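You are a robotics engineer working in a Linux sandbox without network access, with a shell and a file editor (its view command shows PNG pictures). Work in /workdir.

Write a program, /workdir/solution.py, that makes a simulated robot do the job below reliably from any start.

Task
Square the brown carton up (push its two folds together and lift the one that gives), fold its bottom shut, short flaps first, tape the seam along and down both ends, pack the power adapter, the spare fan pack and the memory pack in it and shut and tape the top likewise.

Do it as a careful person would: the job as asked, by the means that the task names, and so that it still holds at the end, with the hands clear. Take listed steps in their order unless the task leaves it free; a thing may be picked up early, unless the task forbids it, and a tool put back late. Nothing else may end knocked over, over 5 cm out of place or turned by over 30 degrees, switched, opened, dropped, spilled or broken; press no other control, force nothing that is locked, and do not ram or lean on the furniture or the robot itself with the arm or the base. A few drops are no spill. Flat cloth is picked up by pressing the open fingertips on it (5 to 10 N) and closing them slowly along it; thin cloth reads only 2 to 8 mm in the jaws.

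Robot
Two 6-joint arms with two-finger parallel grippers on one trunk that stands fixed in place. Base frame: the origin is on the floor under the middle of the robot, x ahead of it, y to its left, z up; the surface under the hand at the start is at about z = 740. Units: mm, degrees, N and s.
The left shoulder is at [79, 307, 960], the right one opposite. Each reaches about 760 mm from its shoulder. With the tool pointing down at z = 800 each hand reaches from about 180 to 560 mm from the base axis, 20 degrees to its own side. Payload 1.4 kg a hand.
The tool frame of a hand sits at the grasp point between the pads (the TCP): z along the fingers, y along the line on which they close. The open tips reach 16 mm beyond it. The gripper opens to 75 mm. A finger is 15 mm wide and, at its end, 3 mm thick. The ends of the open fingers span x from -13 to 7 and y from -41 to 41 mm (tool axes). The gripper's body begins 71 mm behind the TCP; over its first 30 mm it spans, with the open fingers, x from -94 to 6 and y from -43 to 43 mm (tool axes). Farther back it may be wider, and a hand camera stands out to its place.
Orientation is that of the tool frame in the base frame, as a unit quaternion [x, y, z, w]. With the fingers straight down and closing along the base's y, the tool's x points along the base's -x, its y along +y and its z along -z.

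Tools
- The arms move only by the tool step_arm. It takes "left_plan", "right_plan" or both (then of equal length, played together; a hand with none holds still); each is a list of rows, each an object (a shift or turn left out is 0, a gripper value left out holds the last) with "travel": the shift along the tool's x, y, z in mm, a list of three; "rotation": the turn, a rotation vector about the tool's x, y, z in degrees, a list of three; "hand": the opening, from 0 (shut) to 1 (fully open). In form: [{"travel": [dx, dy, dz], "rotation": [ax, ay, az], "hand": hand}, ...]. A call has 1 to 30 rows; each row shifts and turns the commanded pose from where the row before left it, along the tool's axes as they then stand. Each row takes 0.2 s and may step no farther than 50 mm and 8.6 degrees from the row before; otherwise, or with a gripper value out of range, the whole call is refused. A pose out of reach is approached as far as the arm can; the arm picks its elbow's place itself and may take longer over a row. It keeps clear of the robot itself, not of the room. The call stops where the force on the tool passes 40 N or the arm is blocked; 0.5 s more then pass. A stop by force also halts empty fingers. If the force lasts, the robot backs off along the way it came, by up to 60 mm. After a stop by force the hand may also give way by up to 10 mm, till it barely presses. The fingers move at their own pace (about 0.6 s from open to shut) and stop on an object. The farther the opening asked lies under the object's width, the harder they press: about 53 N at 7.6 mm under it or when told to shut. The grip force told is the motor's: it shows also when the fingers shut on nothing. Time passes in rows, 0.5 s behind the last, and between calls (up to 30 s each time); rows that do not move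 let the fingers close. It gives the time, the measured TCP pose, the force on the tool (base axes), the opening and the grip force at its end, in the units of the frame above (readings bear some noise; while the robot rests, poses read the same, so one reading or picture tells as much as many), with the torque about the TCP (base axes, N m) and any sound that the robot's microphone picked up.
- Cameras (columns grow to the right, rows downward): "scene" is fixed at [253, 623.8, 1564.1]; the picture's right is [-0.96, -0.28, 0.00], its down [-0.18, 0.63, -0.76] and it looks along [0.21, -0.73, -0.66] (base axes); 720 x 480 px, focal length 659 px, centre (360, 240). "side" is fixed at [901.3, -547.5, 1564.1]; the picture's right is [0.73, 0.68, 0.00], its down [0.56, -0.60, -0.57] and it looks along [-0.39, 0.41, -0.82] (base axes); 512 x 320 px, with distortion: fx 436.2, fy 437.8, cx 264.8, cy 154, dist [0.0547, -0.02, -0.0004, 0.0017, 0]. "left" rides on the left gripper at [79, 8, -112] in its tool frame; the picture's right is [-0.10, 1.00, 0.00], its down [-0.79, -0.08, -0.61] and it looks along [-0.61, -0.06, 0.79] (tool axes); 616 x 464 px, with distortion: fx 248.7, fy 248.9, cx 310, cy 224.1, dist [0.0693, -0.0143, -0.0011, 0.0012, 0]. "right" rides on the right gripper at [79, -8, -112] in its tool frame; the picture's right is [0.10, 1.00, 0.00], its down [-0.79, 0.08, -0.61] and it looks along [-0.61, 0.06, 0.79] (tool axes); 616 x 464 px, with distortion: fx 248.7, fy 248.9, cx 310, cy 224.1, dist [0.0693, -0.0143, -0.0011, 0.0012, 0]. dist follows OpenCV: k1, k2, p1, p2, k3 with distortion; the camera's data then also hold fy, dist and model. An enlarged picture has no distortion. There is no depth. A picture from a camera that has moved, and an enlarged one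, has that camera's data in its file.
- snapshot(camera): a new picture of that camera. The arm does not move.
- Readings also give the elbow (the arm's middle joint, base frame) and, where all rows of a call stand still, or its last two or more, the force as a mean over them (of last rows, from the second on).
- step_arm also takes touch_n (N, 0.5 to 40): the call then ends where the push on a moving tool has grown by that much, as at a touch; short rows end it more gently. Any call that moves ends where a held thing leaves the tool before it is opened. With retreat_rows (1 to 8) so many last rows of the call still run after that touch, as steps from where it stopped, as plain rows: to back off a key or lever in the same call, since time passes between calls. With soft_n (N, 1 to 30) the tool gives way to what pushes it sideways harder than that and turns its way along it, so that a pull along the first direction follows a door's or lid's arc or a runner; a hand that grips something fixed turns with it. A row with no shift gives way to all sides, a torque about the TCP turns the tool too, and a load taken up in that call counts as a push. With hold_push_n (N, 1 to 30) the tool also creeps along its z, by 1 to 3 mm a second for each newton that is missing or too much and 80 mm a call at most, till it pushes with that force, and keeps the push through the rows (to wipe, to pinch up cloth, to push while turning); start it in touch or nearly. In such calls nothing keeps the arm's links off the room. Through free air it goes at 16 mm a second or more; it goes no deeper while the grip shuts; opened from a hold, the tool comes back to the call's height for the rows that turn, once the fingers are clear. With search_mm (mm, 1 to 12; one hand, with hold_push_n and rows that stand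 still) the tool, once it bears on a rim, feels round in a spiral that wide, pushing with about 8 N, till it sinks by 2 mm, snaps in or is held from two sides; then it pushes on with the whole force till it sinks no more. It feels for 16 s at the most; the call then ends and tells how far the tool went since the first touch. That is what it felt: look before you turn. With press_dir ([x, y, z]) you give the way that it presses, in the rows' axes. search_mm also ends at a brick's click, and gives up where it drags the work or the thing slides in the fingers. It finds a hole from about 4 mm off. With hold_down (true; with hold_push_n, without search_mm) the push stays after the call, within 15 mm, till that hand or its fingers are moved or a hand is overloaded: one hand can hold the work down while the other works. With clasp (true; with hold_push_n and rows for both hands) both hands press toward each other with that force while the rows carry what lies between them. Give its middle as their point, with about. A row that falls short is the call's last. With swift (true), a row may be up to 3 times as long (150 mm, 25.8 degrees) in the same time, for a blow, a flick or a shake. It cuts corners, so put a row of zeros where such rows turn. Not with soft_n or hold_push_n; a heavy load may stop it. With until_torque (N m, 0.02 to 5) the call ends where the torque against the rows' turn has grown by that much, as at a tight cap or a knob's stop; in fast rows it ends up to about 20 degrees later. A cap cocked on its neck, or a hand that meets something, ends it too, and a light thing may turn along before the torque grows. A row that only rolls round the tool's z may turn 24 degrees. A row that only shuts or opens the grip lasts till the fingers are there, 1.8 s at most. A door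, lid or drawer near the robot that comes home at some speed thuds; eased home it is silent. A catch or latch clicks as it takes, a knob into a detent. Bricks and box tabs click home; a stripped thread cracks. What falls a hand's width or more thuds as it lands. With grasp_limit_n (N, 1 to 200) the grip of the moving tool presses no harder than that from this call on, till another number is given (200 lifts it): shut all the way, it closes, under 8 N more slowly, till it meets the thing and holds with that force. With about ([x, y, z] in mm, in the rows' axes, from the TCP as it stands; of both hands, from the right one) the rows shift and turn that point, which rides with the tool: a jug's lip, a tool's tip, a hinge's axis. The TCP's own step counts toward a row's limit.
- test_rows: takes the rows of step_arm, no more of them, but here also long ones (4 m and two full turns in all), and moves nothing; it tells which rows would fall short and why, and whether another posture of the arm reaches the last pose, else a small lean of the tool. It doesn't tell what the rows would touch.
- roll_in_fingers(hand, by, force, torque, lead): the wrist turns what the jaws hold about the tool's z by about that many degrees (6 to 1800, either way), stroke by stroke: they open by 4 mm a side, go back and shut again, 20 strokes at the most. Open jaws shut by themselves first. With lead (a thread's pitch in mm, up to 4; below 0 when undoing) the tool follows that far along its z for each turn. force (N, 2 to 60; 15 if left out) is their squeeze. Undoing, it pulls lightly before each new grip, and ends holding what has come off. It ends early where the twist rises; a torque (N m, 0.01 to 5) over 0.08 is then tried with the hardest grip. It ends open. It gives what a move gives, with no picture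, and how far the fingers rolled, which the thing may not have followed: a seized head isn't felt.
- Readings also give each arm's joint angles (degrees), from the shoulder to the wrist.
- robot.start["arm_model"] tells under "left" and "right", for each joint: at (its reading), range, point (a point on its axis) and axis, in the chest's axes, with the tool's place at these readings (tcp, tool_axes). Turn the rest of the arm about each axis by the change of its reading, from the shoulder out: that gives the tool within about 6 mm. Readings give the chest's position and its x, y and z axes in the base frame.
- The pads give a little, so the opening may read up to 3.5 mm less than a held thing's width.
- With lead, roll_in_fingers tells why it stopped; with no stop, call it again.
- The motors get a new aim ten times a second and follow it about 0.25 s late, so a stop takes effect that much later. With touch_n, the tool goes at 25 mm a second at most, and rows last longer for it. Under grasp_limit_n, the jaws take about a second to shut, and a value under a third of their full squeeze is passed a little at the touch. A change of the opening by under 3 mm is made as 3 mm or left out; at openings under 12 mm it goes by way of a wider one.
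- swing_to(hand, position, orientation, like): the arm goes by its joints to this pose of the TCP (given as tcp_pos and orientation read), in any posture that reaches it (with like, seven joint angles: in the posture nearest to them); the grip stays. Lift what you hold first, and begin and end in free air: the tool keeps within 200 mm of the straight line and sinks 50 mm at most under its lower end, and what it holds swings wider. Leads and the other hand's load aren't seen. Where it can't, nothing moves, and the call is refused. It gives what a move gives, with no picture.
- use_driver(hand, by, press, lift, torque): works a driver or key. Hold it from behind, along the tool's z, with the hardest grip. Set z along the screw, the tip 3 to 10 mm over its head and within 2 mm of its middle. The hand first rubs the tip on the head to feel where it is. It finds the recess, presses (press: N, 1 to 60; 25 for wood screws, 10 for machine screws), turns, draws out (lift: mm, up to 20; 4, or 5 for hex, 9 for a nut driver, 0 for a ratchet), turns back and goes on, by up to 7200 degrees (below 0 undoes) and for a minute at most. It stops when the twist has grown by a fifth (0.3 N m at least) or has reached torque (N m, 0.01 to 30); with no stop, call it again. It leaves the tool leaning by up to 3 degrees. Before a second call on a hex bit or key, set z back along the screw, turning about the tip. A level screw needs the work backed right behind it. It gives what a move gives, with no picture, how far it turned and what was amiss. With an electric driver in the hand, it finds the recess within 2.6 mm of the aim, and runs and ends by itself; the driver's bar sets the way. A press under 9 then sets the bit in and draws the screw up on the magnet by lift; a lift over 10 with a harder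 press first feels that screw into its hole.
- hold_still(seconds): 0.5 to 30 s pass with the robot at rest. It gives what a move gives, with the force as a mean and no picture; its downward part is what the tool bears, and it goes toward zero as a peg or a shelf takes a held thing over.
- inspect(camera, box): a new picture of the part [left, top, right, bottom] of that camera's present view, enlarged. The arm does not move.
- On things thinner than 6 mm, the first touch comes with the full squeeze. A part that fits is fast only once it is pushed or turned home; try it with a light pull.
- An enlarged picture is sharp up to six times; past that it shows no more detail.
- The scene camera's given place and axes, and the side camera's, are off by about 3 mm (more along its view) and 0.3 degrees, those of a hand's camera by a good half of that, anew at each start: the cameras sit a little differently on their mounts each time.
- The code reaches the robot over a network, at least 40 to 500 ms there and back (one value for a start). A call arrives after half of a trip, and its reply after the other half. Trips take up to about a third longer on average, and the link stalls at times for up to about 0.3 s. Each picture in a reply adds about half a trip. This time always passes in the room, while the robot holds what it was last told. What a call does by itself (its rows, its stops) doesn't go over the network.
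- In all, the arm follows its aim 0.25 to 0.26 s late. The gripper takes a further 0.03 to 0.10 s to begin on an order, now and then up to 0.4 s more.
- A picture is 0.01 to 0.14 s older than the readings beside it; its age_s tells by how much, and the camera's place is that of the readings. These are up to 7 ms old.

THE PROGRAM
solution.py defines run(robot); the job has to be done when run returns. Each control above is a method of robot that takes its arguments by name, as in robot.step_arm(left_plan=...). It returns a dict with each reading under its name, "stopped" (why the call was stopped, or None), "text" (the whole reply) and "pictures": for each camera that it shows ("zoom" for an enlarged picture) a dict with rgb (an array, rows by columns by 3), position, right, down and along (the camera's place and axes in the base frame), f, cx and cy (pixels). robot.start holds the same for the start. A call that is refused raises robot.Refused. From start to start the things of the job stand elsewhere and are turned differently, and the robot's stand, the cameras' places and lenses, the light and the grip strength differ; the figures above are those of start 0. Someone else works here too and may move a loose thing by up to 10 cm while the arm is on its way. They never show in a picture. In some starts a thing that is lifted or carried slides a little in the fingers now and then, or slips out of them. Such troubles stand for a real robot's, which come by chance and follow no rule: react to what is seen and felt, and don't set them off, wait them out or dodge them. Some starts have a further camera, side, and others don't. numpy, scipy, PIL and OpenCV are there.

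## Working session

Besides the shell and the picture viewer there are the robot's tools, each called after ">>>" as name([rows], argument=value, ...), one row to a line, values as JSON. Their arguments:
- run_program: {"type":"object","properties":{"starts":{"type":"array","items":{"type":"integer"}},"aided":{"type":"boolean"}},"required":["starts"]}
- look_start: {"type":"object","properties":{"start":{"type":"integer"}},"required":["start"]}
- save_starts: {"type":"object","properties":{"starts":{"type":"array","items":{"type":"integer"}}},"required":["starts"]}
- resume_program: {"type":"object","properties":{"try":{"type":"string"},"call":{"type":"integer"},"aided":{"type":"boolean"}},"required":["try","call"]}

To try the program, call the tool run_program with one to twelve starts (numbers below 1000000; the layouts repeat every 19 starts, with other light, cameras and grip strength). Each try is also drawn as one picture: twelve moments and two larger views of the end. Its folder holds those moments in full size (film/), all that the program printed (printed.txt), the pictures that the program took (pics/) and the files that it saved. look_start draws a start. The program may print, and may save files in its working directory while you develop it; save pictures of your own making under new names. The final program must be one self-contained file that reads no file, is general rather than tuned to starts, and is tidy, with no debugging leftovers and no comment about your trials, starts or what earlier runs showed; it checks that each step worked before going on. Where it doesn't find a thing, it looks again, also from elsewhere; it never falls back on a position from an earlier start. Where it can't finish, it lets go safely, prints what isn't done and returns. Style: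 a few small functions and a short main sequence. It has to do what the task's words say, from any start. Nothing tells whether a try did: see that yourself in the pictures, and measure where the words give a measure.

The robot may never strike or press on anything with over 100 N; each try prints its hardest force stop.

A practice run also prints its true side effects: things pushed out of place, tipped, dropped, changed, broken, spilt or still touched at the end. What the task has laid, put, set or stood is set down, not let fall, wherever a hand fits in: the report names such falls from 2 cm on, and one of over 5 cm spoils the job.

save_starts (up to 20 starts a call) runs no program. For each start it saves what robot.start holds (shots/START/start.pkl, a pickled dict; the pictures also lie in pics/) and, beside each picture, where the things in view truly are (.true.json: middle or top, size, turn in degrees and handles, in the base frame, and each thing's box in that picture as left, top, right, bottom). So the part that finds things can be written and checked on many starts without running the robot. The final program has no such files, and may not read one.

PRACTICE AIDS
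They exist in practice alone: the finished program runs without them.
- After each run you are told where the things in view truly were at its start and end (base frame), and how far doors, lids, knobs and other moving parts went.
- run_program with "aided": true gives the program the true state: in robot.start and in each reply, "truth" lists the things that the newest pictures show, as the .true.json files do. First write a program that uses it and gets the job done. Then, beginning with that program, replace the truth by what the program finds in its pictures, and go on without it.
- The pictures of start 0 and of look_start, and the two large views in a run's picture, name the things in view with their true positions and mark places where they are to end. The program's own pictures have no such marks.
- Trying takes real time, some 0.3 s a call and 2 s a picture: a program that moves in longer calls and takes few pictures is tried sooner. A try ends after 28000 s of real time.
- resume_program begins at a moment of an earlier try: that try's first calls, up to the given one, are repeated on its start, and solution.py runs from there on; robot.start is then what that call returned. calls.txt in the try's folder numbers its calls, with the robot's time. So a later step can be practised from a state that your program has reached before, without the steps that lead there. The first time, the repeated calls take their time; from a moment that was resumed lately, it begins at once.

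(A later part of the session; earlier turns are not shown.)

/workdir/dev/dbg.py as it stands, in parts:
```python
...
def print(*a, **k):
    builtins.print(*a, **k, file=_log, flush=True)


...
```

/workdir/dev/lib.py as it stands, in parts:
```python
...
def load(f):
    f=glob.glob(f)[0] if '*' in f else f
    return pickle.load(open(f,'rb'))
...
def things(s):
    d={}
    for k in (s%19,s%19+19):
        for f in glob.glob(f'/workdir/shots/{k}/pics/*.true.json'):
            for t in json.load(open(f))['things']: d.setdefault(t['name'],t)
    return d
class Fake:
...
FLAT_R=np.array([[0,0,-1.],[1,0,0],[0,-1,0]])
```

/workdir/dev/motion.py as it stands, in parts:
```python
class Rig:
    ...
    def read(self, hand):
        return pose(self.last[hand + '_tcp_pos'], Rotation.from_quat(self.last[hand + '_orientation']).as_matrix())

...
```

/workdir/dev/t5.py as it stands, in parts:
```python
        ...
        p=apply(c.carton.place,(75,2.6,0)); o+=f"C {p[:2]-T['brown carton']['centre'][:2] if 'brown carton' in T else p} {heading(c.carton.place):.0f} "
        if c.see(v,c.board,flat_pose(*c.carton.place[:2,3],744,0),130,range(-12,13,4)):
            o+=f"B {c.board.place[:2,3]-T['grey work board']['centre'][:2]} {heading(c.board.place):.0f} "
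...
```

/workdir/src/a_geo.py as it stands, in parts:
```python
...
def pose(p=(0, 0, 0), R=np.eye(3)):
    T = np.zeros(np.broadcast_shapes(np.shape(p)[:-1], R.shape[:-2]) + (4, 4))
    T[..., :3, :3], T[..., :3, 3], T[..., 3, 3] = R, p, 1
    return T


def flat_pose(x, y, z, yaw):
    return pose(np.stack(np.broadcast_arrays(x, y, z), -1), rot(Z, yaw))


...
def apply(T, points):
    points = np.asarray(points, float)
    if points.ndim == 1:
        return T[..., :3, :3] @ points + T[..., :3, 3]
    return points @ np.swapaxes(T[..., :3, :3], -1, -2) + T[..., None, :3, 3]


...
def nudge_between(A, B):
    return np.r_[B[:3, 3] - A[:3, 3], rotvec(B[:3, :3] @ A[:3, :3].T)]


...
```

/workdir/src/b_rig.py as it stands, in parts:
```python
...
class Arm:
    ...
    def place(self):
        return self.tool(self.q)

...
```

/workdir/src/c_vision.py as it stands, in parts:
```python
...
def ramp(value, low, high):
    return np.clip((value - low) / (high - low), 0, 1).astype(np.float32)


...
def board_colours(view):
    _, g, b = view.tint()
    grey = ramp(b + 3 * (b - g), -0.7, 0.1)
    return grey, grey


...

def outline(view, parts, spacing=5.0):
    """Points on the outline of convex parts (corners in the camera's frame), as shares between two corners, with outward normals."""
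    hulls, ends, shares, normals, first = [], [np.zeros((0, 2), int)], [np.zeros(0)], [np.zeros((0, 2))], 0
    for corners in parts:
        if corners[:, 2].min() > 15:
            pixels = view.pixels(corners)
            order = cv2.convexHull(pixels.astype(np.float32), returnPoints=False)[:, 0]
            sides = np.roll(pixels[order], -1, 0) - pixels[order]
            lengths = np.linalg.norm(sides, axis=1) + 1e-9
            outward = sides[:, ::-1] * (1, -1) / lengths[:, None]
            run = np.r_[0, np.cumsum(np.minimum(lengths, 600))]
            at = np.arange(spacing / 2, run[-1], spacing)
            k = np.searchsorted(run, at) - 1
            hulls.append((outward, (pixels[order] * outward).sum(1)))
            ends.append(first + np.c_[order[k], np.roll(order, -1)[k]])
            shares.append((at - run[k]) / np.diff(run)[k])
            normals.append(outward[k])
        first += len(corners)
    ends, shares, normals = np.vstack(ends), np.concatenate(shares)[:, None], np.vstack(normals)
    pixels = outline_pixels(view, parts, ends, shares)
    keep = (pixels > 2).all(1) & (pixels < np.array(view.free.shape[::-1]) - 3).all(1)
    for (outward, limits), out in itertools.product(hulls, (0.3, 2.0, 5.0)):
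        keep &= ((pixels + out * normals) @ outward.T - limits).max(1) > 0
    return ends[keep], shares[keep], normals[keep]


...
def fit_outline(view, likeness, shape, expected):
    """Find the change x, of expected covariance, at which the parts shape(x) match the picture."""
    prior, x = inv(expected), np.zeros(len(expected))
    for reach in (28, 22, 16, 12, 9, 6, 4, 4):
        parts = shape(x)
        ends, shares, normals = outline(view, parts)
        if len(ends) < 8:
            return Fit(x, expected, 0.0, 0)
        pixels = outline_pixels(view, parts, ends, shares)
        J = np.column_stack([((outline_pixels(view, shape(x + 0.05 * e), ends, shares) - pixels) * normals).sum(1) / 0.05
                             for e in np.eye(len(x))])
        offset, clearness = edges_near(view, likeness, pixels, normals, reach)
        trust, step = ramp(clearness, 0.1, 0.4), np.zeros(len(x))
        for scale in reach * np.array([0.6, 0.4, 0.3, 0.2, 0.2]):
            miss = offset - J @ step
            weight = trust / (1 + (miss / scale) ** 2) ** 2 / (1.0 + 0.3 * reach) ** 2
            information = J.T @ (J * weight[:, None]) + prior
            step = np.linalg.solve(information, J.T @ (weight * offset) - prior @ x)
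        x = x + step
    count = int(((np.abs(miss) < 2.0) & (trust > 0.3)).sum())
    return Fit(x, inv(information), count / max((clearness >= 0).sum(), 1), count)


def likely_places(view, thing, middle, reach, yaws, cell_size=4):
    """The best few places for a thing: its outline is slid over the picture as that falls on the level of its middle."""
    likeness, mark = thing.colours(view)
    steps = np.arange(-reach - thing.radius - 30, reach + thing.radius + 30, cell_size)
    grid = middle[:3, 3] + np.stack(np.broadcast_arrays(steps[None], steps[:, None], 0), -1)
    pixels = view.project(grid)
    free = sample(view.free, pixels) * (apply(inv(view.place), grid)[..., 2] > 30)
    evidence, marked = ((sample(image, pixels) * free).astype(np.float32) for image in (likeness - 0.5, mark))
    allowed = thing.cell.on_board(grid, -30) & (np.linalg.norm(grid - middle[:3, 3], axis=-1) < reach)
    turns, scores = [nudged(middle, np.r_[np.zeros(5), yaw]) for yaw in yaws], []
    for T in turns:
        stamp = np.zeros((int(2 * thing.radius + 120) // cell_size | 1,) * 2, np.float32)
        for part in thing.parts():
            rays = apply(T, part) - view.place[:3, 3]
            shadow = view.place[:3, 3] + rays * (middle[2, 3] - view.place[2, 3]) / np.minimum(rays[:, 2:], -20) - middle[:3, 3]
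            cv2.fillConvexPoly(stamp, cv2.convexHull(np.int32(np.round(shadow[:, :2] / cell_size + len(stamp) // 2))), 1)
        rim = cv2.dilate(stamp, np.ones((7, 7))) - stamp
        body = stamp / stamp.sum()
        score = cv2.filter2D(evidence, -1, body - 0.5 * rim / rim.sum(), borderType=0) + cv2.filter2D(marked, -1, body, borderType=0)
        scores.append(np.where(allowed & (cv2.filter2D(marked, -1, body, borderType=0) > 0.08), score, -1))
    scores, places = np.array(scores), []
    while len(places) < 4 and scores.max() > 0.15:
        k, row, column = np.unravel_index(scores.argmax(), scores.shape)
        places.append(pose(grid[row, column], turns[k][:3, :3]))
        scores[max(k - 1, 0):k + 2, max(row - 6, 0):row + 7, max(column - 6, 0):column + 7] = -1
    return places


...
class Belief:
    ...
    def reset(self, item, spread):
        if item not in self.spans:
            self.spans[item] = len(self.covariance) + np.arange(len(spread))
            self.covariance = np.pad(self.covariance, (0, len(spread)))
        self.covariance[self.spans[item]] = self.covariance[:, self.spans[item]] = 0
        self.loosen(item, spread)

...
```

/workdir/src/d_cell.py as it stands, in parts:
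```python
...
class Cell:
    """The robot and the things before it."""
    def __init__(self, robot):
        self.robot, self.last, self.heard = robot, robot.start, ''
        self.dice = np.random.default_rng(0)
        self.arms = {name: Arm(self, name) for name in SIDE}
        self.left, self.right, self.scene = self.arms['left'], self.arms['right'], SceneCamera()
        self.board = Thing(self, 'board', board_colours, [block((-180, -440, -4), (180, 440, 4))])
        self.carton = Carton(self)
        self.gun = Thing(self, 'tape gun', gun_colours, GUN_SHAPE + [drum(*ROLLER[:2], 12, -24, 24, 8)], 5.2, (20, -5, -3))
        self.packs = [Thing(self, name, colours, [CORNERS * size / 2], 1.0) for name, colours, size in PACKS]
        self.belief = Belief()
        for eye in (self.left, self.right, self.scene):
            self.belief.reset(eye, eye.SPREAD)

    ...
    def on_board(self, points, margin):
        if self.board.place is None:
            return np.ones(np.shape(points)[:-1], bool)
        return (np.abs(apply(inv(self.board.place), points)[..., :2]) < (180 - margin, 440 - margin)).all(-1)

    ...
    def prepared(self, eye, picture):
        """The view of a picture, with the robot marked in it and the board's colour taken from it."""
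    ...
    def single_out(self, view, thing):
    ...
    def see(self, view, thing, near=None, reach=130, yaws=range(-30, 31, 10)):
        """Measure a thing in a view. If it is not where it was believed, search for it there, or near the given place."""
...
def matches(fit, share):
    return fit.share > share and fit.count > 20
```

View /workdir/v/a.png

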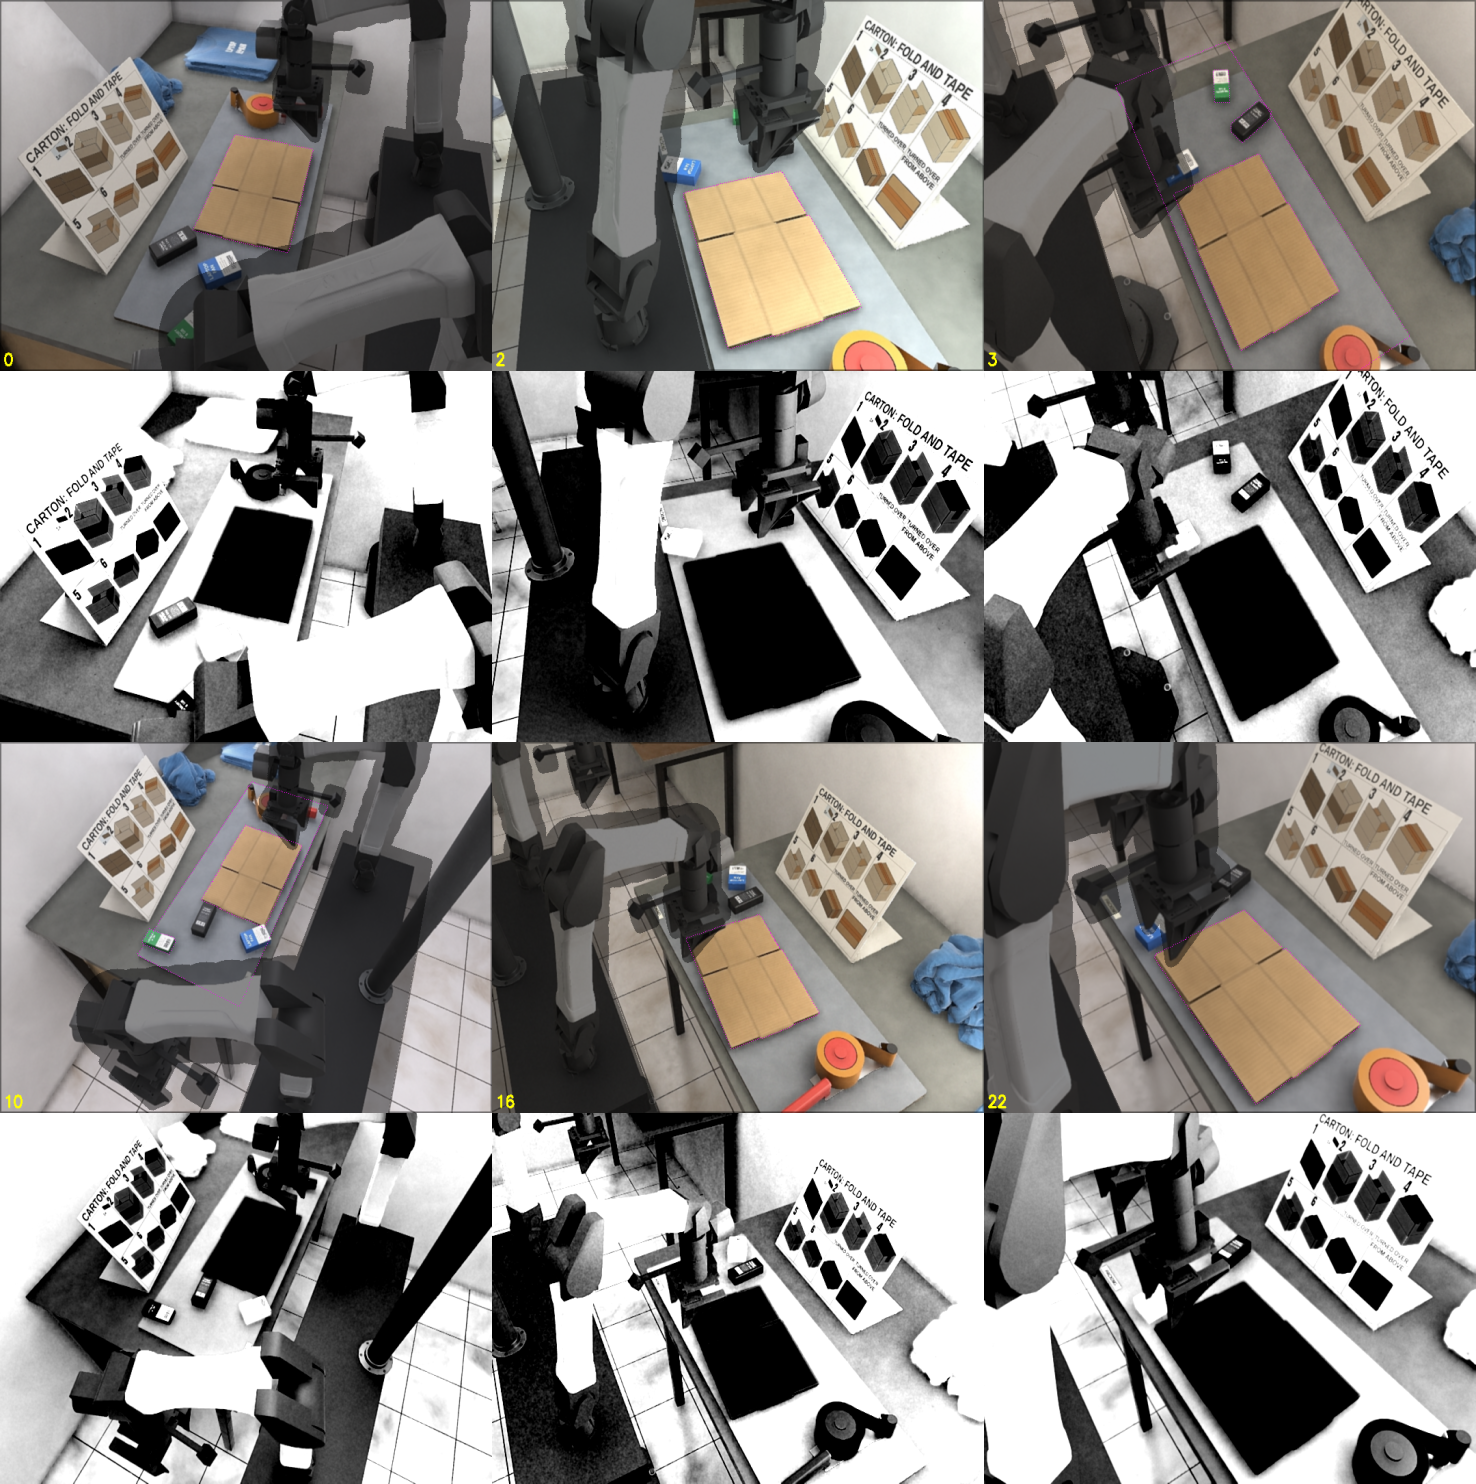

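```bash
cd /workdir/src; python3 - <<'E'
s=open('c_vision.py').read()
old=s[s.index("        rim = cv2.dilate(stamp"):s.index("    scores, places = np.array(scores), []")]
new='''        inner, outer = stamp - cv2.erode(stamp, np.ones((7, 7))), cv2.dilate(stamp, np.ones((7, 7))) - stamp
        edged = cv2.filter2D(evidence, -1, inner / inner.sum() - outer / outer.sum(), borderType=0)
        filled = cv2.filter2D(marked, -1, stamp / stamp.sum(), borderType=0)
        scores.append(np.where(allowed & (filled > 0.08), edged + filled - 0.03 * distance / reach, -1))
'''
s=s.replace(old,new)
s=s.replace('''    allowed = thing.cell.on_board(grid, -30) & (np.linalg.norm(grid - middle[:3, 3], axis=-1) < reach)
''','''    distance = np.linalg.norm(grid - middle[:3, 3], axis=-1)
    allowed = thing.cell.on_board(grid, -30) & (distance < reach)
''')
s=s.replace('''    grey = ramp(b + 3 * (b - g), -0.7, 0.1)
    return grey, grey''','''    grey = ramp(b + 3 * (b - g), -0.8, 0.25)
    return grey, 0.25 * grey''')
s=s.replace("def outline(view, parts, spacing=5.0):","def outline(view, parts, spacing=3.5):")
s=s.replace("/ (1.0 + 0.3 * reach) ** 2","/ (1.3 + 0.35 * reach) ** 2")
open('c_vision.py','w').write(s)
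s=open('d_cell.py').read()
s=s.replace("fit.count > 20","fit.count > 22")
open('d_cell.py','w').write(s)
s=open('../dev/t5.py').read()
s=s.replace("        if c.see(v,c.board,flat_pose(*c.carton.place[:2,3],744,0),130,range(-12,13,4)):","""        c.board.place=flat_pose(*c.carton.place[:2,3],744,0); c.belief.reset(c.board,(40,40,.5,.1,.1,4))
        if c.see(v,c.board,None,130,range(-12,13,4)) or 1:""")
open('../dev/t5.py','w').write(s)
E
cd ../dev; python3 t5.py
```

```text
 0 C [ 2.6 -7. ] 90 B [  2.9 -10.5] 1 spa [ 1. -6. -0.] 1 pow - mem - red -  1.4
 1 C [5.1 5.8] 90 B [11.5  8. ] -0 spa [ 9.3  8.2 -0.1] 2 pow - mem - red -  1.4
 2 C [1.5 3.2] 90 B [4.2 7.3] -0 spa - pow - mem - red -  1.4
 3 C [-1.   7.4] 90 B [-0.5  8.4] 0 spa - pow [-0.4  8.5 -0. ] 0 mem [-1.2  8.3 -0. ] -1 red -  1.4
 4 C [-1.3 -1.4] 90 B [-1.1 -0.9] -0 spa [-0.6 -0.7 -0.1] 0 pow [-1.5 -5.2 -0.1] -2 mem [-0.6 -1.1 -0.1] 2 red -  1.3
 5 C [2.5 3.4] 90 B [1.8 3.4] 0 spa [ 4.   3.6 -0.1] 0 pow [-0.8  1.8 -0.1] -4 mem [ 1.1  4.6 -0.1] -1 red -  1.3
 6 C [ 0.  -8.8] 90 B [ 7.2 -3. ] 0 spa [ 4.3 -3.5 -0.1] 1 pow - mem - red [ 411.8 -643.   776.9] 6  1.3
 7 C [ 1.1 -4.8] 75 B [ 4.8 -2.4] 0 spa [ 4.2 -2.1 -0.2] 2 pow - mem [ 6.1 -1.3 -0.2] 0 red -  1.4
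 8 C [-0.1 -3.1] 90 B [10.2 -0.4] -0 spa - pow - mem - red [ 413.  -639.   776.9] 6  1.3
 9 C [ 0.4 -6.3] 90 B [ 1.5 -6.4] 0 spa [ 1.  -5.3 -0.1] -3 pow [ 1.4 -2.4 -0.1] -2 mem [ 1.6 -5.  -0.1] 1 red [ 607.3 -587.   776.9] 15  1.4
10 C [-4.2  0. ] 90 B [-1.2 -7.2] 0 spa [-1.4 -3.4 -0.1] -1 pow [-1.6 -4.9 -0.1] -0 mem [-0.7 -4.1 -0.1] 0 red -  1.3
11 C [-0.3 -2.6] 81 B [-5.4 -0.5] 0 spa [-5.   0.5 -0. ] -0 pow [-3.2  2.7 -0. ] 1 mem [-3.2  1.9 -0. ] 0 red [0.2 1.4 0. ] 1  1.4
12 C [-4.3 -3. ] 90 B [ -3.9 -28.7] -0 spa - pow [-5.8 -2.6 -0. ] -0 mem [-4.2 -2.6 -0. ] 1 red [ 440.2 -535.3  777. ] -29  1.4
13 C [ 4.  -2.9] 90 B [ 4.2 -2.5] -0 spa [ 4.8 -1.8 -0.1] -0 pow [ 5.  -2.7 -0.1] -2 mem [ 5.3 -1.9 -0.1] -1 red -  1.3
14 C [-0.2 -0.7] 90 B [ 6.1 -5. ] 0 spa [ 3.5 -3.1 -0.1] -0 pow [ 4.1 -3.5 -0.1] 0 mem [ 4.5 -1.8 -0.1] -1 red -  1.3
15 C [-1.1  7.1] 90 B [0.3 8.3] 0 spa [ 0.4  8.  -0.1] 0 pow - mem - red -  1.4
16 C [-6.7 -6.8] 85 B [-2.1 -1. ] 1 spa [-4.1 -0.6 -0.1] -0 pow [-6.1  0.3 -0.1] -2 mem - red [-2.9 -1.9 -0.1] 0  1.3
17 C [-3.1  4.7] 90 B [-0.3  6.7] 0 spa [-1.7  6.7 -0.1] -0 pow - mem [-2.5  8.1 -0.2] 0 red -  1.4
18 C [ 3.9 -1.1] 90 B [ 4.6 -1. ] -0 spa [ 4.9 -1.  -0.1] 0 pow [ 3.6 -0.4 -0.1] -2 mem [ 5.3 -0.1 -0.1] -0 red -  1.3
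19 C [-5.9  2.5] 90 B [-5.3 -6.4] 0 spa [-5.1 -1.6 -0.1] -0 pow [-4.1 -1.9 -0.1] -1 mem - red -  1.3
20 C [-1.6  7.1] 90 B [-2.9  3.2] 0 spa [-3.1  4.8 -0. ] -0 pow [-3.2  5.1 -0.1] -0 mem [-4.6  2.9 -0.1] -5 red [ 0.1  6.3 -0. ] 1  1.3
21 C [0.3 3.3] 90 B [-1.2  2.4] -0 spa - pow - mem - red -  1.4
22 C [-0.3  3.1] 90 B [3.2 8.1] 0 spa - pow [ 0.8  5.6 -0.1] -1 mem - red -  1.3
23 C [-0.9 11.5] 90 B [3.3 9.3] 0 spa - pow [ 1.2  7.3 -0. ] 2 mem - red -  1.1
24 C [ 6.5 -3.3] 90 B [ 5.2 -3.2] 0 spa [ 7.3 -2.7 -0.1] 0 pow [ 6.6 -2.4 -0.1] -2 mem [ 6.7 -2.7 -0.1] 0 red -  1.4
25 C [0.1 0.7] 90 B [4.1 6.5] 0 spa [ 1.3  5.2 -0.1] -0 pow - mem - red [ 409.9 -634.3  776.9] 6  1.3
26 C [ 2.2 -5.6] 75 B [  5.9 -18.1] 0 spa [ 5.7 -5.2 -0.1] -1 pow - mem - red [ 440.4 -380.7  776.9] -15  1.4
27 C [ 3.2 -4.5] 90 B [ 3.5 -5. ] -0 spa - pow - mem - red -  1.3
28 C [-1.8 -9.5] 90 B [ 7.1 -5.2] 0 spa - pow [ 2.  -6.5 -0.1] -4 mem - red [ 558.1 -571.4  777. ] 6  1.3
29 C [-2.  -6.2] 90 B [  2. -10.] 0 spa [ 0.6 -6.7 -0. ] 0 pow [ 0.4 -7.4 -0. ] 2 mem [ 1.8 -6.9 -0. ] -0 red -  1.3
30 C [-4.1 -5.2] 81 B [-5.8 -8.9] -0 spa - pow [-4.9 -4.8 -0. ] -1 mem [-4.3 -3.9 -0. ] -1 red [-5.  -4.2  0. ] 0  1.4
31 C [-0.7  2.6] 90 B [0.3 3.8] -0 spa - pow [ 0.2  5.6 -0.2] -1 mem [ 2.5  6.9 -0.2] 1 red -  1.4
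32 C [-0.1 -0.1] 90 B [ 1.1 -0.9] 0 spa - pow [-0.5 -0.6 -0.1] -2 mem [ 0.2 -1.7 -0.1] 4 red -  1.4
33 C [-2.3  7.8] 90 B [ 4.7 11.3] -0 spa [ 2.3 14.6 -0.1] -2 pow - mem - red [ 510.1 -529.7  776.9] 6  1.3
34 C [-5.6  1.4] 90 B [-3.8  2.4] 1 spa - pow [-8.8  2.7 -0.1] -1 mem - red -  1.3
35 C [ 4.6 -4. ] 85 B [ 5.3 -6.8] 1 spa [ 5.7 -3.  -0. ] -0 pow [ 4.7 -2.7 -0. ] 0 mem [ 5.2 -2.4 -0. ] 0 red [ 4.5 -1.2  0. ] -1  1.4
36 C [ 2.1 -3.7] 90 B [ 3.  -4.1] 0 spa [ 2.4 -2.8 -0.1] 1 pow - mem - red [ 410.1 -538.8  776.9] 5  1.4
37 C [ 0.4 -0.8] 90 B [ 0.2 -0.9] -0 spa [ 1.2 -0.1 -0.1] -0 pow [ 0.9 -1.1 -0.1] -3 mem [ 1.5  0.1 -0.1] 0 red -  1.4
38 C [-2.3 -7.8] 90 B [-4.  -7.4] 0 spa [-3.7 -3.7  0.1] -1 pow - mem - red [ 0.6 -2.7  0.1] 1  1.4
```

```bash
cd /workdir/src; sed -i 's/block((-180, -440, -4), (180, 440, 4))/block((-180, -440, 3), (180, 440, 4))/' d_cell.py; cat > ../dev/t6.py <<'E'
exec(open('/workdir/dev/lib.py').read())
for s in (15,0,2,6):
    st=load(f'/workdir/shots/{s}/start.pkl'); c=Cell(Fake(st)); T=things(s)
    v=c.prepared(c.scene,st['pictures']['scene'])
    c.see(v,c.carton,pose((450,-200,754),FLAT_R),300,range(-30,31,6))
    c.board.place=flat_pose(*c.carton.place[:2,3],744,0); c.belief.reset(c.board,(40,40,.5,.1,.1,4)); c.see(v,c.board)
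    print(s,'board',c.board.place[:2,3]-T['grey work board']['centre'][:2],'carton',apply(c.carton.place,(75,2.6,0))[:2]-T['brown carton']['centre'][:2])
    for f in sorted(glob.glob(f'/workdir/runs/056_start{s}/s*.pkl')):
        d=load(f); h='left' if 'left' in f else 'right'; c.last=d['last']; arm=c.arms[h]
        v=c.prepared(arm,d['pic']); c.single_out(v,c.carton); fit=c.belief.fit(v,c.carton,c.carton.place)
        before=arm.place; ok=c.see(v,c.carton); D=nudge_between(before,arm.place)
        if int(f.split('_')[-2])<9: print('  ',h[0],ok,round(fit.share,2),fit.count,'innov',fit.change[:7],'tool shift',D[:3])
    print('  carton',apply(c.carton.place,(75,2.6,0))-T['brown carton']['centre'],c.carton.values,'\n  ',c.left.errors,'\n  ',c.right.errors)
E
cd ../dev; python3 t6.py
```

```text
15 board [0.1 7.9] carton [-0.5  8.1]
   r True 1.0 211 innov [-7.6 -4.2  1.3 -0.3  2.   0.2 -0.2] tool shift [ 0.8  0.4 -0.8]
   r True 0.9 168 innov [-0.  -5.3  0.8  0.1  0.3 -0.1  0.3] tool shift [-0.1  2.1 -0.5]
   r True 0.99 182 innov [-1.4  2.2 -0.8 -0.   0.3 -0.   0.1] tool shift [ 0.2 -1.5  0.1]
   r True 1.0 203 innov [-0.6  2.8 -0.7  0.5 -0.   0.4 -0.1] tool shift [ 0.6 -0.5  0.2]
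   r True 1.0 155 innov [ 1.5  1.6  0.7  0.3 -0.2  0.  -0. ] tool shift [-0.2  0.1 -0. ]
   r True 0.99 152 innov [-0.9  0.8 -1.1 -0.2  0.3  0.3 -0. ] tool shift [ 0.  -0.3  0.1]
   r True 0.87 119 innov [-1.7  0.2 -0.9 -0.1  0.   0.1 -0.1] tool shift [ 0.7 -0.3 -0.1]
   r True 0.96 87 innov [-1.8  2.3 -1.3 -0.1  0.2  0.4 -0. ] tool shift [ 0.1 -0.4  0.4]
   r True 1.0 110 innov [-0.1  0.2 -1.2  0.   0.4 -0.2  0.1] tool shift [-0.1 -0.1  0.3]
   l True 0.99 160 innov [-2.8  5.1 -9.5  1.1  1.2 -1.3 -0. ] tool shift [-2.  -3.6  6.1]
   l True 0.86 136 innov [ 1.3  0.9 -3.   0.6  0.  -0.1  0. ] tool shift [-1.6  0.4  1. ]
   l True 0.99 162 innov [ 0.1 -0.3  4.2 -0.3  0.7  0.6 -0. ] tool shift [-0.9 -1.1 -2.4]
   l True 0.99 240 innov [ 2.6 -1.3  0.4  0.2 -0.3  0.2 -0. ] tool shift [-0.5  0.9 -0.1]
   l True 0.92 163 innov [ 0.5 -3.2  0.9 -0.  -0.3 -0.   0. ] tool shift [ 0.4  1.2 -0.2]
   l True 0.99 178 innov [-1.3  0.4 -0.4  0.   0.1 -0.2 -0. ] tool shift [ 0.1 -0.   0.1]
   l True 1.0 150 innov [ 0.4 -0.3  0.6 -0.  -0.1  0.  -0. ] tool shift [ 0.   0.1 -0.3]
   l False 0.0 0 innov [0. 0. 0. 0. 0. 0. 0.] tool shift [0. 0. 0.]
   l True 0.99 181 innov [ 0.4  0.1  0.2  0.   0.   0.2 -0. ] tool shift [-0.1 -0.  -0.1]
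  carton [0.4 0.7 1.7] [87.7  0.1  0.7  0.7 -0.  -0.   0.8 -0.5 -0. ] 
   [ 0.3  0.7 -0.1 -1.5  1.3  0.6 -0.  -0.9 -1.2  3.9 -0.5  0.7  2.  -1.2 -0.   0.1 -0.1] 
   [ 0.2  0.9  0.8 -2.1 -0.4  0.6 -0.2 -1.5  1.7  1.2 -1.8 -1.4  0.5  0.7 -0.1 -0.1 -0. ]
0 board [ 2.2 -5.7] carton [ 1.7 -5.9]
   r True 0.99 178 innov [ 0.7 22.7  4.2  3.7 -4.2 -0.6  0.1] tool shift [  7.4 -10.8  -2.2]
   r True 1.0 198 innov [ 1.2 -0.  -1.1 -0.1 -0.  -0.8  0.1] tool shift [-0.3 -0.4  0.9]
   r True 0.99 195 innov [ 0.4  1.9  0.2  0.1  0.1 -0.3 -0. ] tool shift [-0.1 -0.8 -0.1]
   r True 0.99 147 innov [ 0.7  1.5  0.7  0.1 -0.   0.3  0.1] tool shift [-0.1  0.3 -0.6]
   r True 0.99 168 innov [-0.2  0.2 -0.3 -0.3  0.2  0.2 -0. ] tool shift [-0.1 -0.1  0.1]
   r True 0.99 169 innov [-1.8  1.3  0.   0.1  0.5 -0.2 -0.1] tool shift [-0.4 -0.4 -0.7]
   r True 1.0 216 innov [-0.7  0.2  0.  -0.   0.1  0.1 -0.1] tool shift [ 0.  -0.1 -0.1]
   r True 0.93 178 innov [ 0.3 -0.8  0.3  0.1 -0.  -0.2 -0. ] tool shift [-0.1  0.1 -0. ]
   r True 1.0 186 innov [-0.6  0.2 -0.5 -0.   0.3  0.2 -0. ] tool shift [ 0. -0.  0.]
   l True 0.99 194 innov [ 3.   3.   0.4 -1.   0.5  1.6  0.1] tool shift [-1.6 -1.  -0. ]
   l True 0.93 165 innov [-3.  -1.8  3.9 -0.3  0.3 -0.1 -0. ] tool shift [ 1.2  0.  -1.7]
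   l True 0.99 235 innov [ 0.3  3.1 -1.5  0.1  0.2 -0.   0. ] tool shift [-0.  -1.   0.7]
   l True 1.0 153 innov [-1.9 -0.1 -0.2 -0.1  0.2 -0.3  0. ] tool shift [ 0.2 -0.2  0.1]
   l True 0.99 166 innov [-0.3 -0.3  0.8  0.  -0.2 -0.  -0. ] tool shift [ 0.2  0.  -0.2]
   l True 0.99 183 innov [ 0.3 -0.  -0.3  0.  -0.  -0.  -0. ] tool shift [-0.   0.1  0.1]
   l True 0.9 165 innov [-2.6 -0.6  0.2 -0.   0.1 -0.3  0. ] tool shift [ 0.   0.  -0.1]
   l False 0.0 0 innov [0. 0. 0. 0. 0. 0. 0.] tool shift [0. 0. 0.]
   l True 0.99 157 innov [-0.7 -0.2 -0.  -0.  -0.  -0.1  0. ] tool shift [ 0.1 -0.   0. ]
  carton [ 1.6 -0.5  1.6] [87.9  0.6  0.2  0.4  0.1 -0.2 -0.  -0.  -0.1] 
   [-0.   0.9  0.3 -0.4  0.1 -2.2  0.1 -0.8 -0.2 -0.3 -1.6  1.3 -0.3  0.   0.1  0.1  0. ] 
   [-0.2  0.8  0.6  4.4 -0.2 -1.8  0.3 -1.   0.5 -2.1 -0.1 -0.  -0.6 -0.2 -0.1  0.   0. ]
2 board [2.9 5.7] carton [2.7 4.4]
   r True 1.0 189 innov [-10.9 -12.6  -8.3  -0.5   1.8  -1.8  -0.1] tool shift [0.4 7.8 4.6]
   r True 1.0 87 innov [ 1.2 -1.3  0.2 -0.  -0.1 -0.3 -0.1] tool shift [-0.1  0.1  0.1]
   r True 1.0 87 innov [ 0.5 -0.4 -0.  -0.  -0.  -0.2 -0. ] tool shift [-0.1  0.   0. ]
   r True 0.99 197 innov [-0.8 -2.4 -1.8 -0.1  0.2 -0.  -0.1] tool shift [0.8 0.4 1. ]
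   r True 1.0 212 innov [ 0.1 -1.4 -0.2 -0.2  0.  -0.2 -0. ] tool shift [-0.1 -0.3 -0.2]
   r True 0.98 93 innov [-1.1 -0.8 -1.1 -0.1  0.2  0.1 -0. ] tool shift [0.3 0.1 0.3]
   r True 0.99 91 innov [-0.5 -0.5 -0.6 -0.1  0.1  0.1 -0. ] tool shift [0.1 0.  0. ]
   r True 0.98 92 innov [-0.3 -0.3 -0.4 -0.1  0.1  0.1 -0. ] tool shift [ 0.  0. -0.]
   r True 0.99 224 innov [ 0.5 -1.5 -0.7 -0.2  0.1 -0.1  0. ] tool shift [-0.1  0.   0.3]
   l True 0.99 173 innov [-5.1  3.9 -5.9  0.8 -0.1 -3.5 -0. ] tool shift [-1.7 -2.1  3.9]
   l True 0.92 152 innov [-0.7  0.4 -1.1  0.5  0.3 -0.2  0. ] tool shift [-0.4  0.5  0.6]
   l True 1.0 167 innov [ 0.5 -4.5  3.8 -0.7 -0.   0.4 -0. ] tool shift [-0.5 -0.3 -1.7]
   l True 1.0 117 innov [-1.4 -0.9 -1.3  0.3  0.1 -0.4  0. ] tool shift [-0.6  0.3  0.7]
   l True 0.97 146 innov [ 0.7  1.1 -0.2  0.2  0.  -0.   0. ] tool shift [-0.4 -0.1 -0. ]
   l True 0.99 195 innov [ 3.2  2.2  1.6  0.4 -0.2 -0.1  0. ] tool shift [-0.8 -0.5 -0.9]
   l True 1.0 26 innov [ 0.8  0.5  0.2  0.  -0.1  0.1 -0. ] tool shift [-0.1 -0.1 -0. ]
   l True 0.99 180 innov [ 0.3 -0.2  0.3  0.2 -0.  -0.1  0. ] tool shift [-0.2  0.4 -0.2]
   l True 0.99 172 innov [ 0.5  0.2 -0.   0.4  0.  -0.2  0. ] tool shift [-0.3  0.3 -0.2]
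  carton [1.1 1.5 1.6] [87.8  0.4  1.1  0.7  0.6  0.1  0.9 -0.1  0.2] 
   [ 0.3  0.8  0.3 -2.   1.2  4.   0.2 -1.1 -0.   2.2 -0.8 -1.9  1.1 -0.6 -0.1 -0.1 -0.1] 
   [ 0.5  0.3  0.3 -1.4  1.6 -1.7 -0.  -0.7  1.6 -0.9 -0.3  1.6  0.2  0.4  0.  -0.1 -0. ]
6 board [ 0.2 -5.9] carton [-0.2 -5.9]
   r True 0.99 167 innov [ 2.6 16.4  7.3  3.4 -3.4 -1.6  0.3] tool shift [ 5.3 -8.5 -3.3]
   r True 0.99 169 innov [-0.3  0.  -0.4  0.1 -0.  -0.2  0. ] tool shift [0.1 0.  0.2]
   r True 1.0 187 innov [ 1.1  2.2  0.9  0.3  0.  -0.5  0. ] tool shift [-0.2 -0.5 -0.3]
   r True 1.0 197 innov [ 2.6  0.7  3.7 -0.3 -0.4  0.2 -0. ] tool shift [-0.6 -0.  -1.2]
   r True 0.99 237 innov [-4.   0.6 -0.2  0.1  0.6 -0.4 -0.1] tool shift [ 0.1 -0.6 -0.8]
   r False 0.0 0 innov [0. 0. 0. 0. 0. 0. 0.] tool shift [0. 0. 0.]
   r True 0.98 129 innov [-0.8  0.1  0.2 -0.   0.2  0.2 -0. ] tool shift [ 0.4  0.1 -0.3]
   r True 0.88 138 innov [ 1.   2.4 -0.5  0.1 -0.   0.2  0. ] tool shift [-0.2 -0.5  0.3]
   r True 0.99 108 innov [ 0.8  0.5  0.3  0.  -0.1 -0.1 -0. ] tool shift [-0.2 -0.5  0.2]
   l True 1.0 85 innov [-2.1 -8.8 15.8 -1.7 -1.6 -0.5 -0. ] tool shift [ 4.6  3.6 -8.3]
   l True 1.0 188 innov [ 0.5  1.2 -2.9  0.3 -0.   0.2 -0. ] tool shift [-0.2  0.3  1.8]
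   l True 0.97 189 innov [ 2.3 -1.   0.7  0.1 -0.2  0.3  0. ] tool shift [-0.4  0.6 -0.3]
   l False 0.0 0 innov [0. 0. 0. 0. 0. 0. 0.] tool shift [0. 0. 0.]
   l True 0.99 95 innov [ 0.7  1.  -0.6  0.2  0.   0.   0. ] tool shift [-0.2 -0.2 -0.1]
   l True 0.96 91 innov [ 0.3  0.6 -0.5  0.1  0.  -0.   0. ] tool shift [-0.1 -0.1 -0. ]
   l True 0.97 92 innov [ 0.3  0.5 -0.5  0.1  0.  -0.   0. ] tool shift [-0.  -0.1 -0. ]
   l True 0.93 89 innov [ 0.3  0.4 -0.4  0.1  0.   0.   0. ] tool shift [-0.  -0.1 -0. ]
   l True 0.94 88 innov [ 0.2  0.3 -0.3  0.1  0.  -0.   0. ] tool shift [-0. -0. -0.]
  carton [ 0.  -0.5  1.6] [87.8  0.4  0.   1.5 -0.  -0.1  0.2  0.3 -0.4] 
   [ 0.1  0.9  0.4  1.9  0.2  0.4  0.1 -1.1  0.   0.9 -1.2  0.7  0.3 -0.1 -0.   0.  -0. ] 
   [ 0.1  0.8  0.3  3.2 -0.2 -2.2 -0.1 -1.1 -1.  -3.5 -1.7 -2.4  0.1 -0.3 -0.2 -0.1 -0. ]
```

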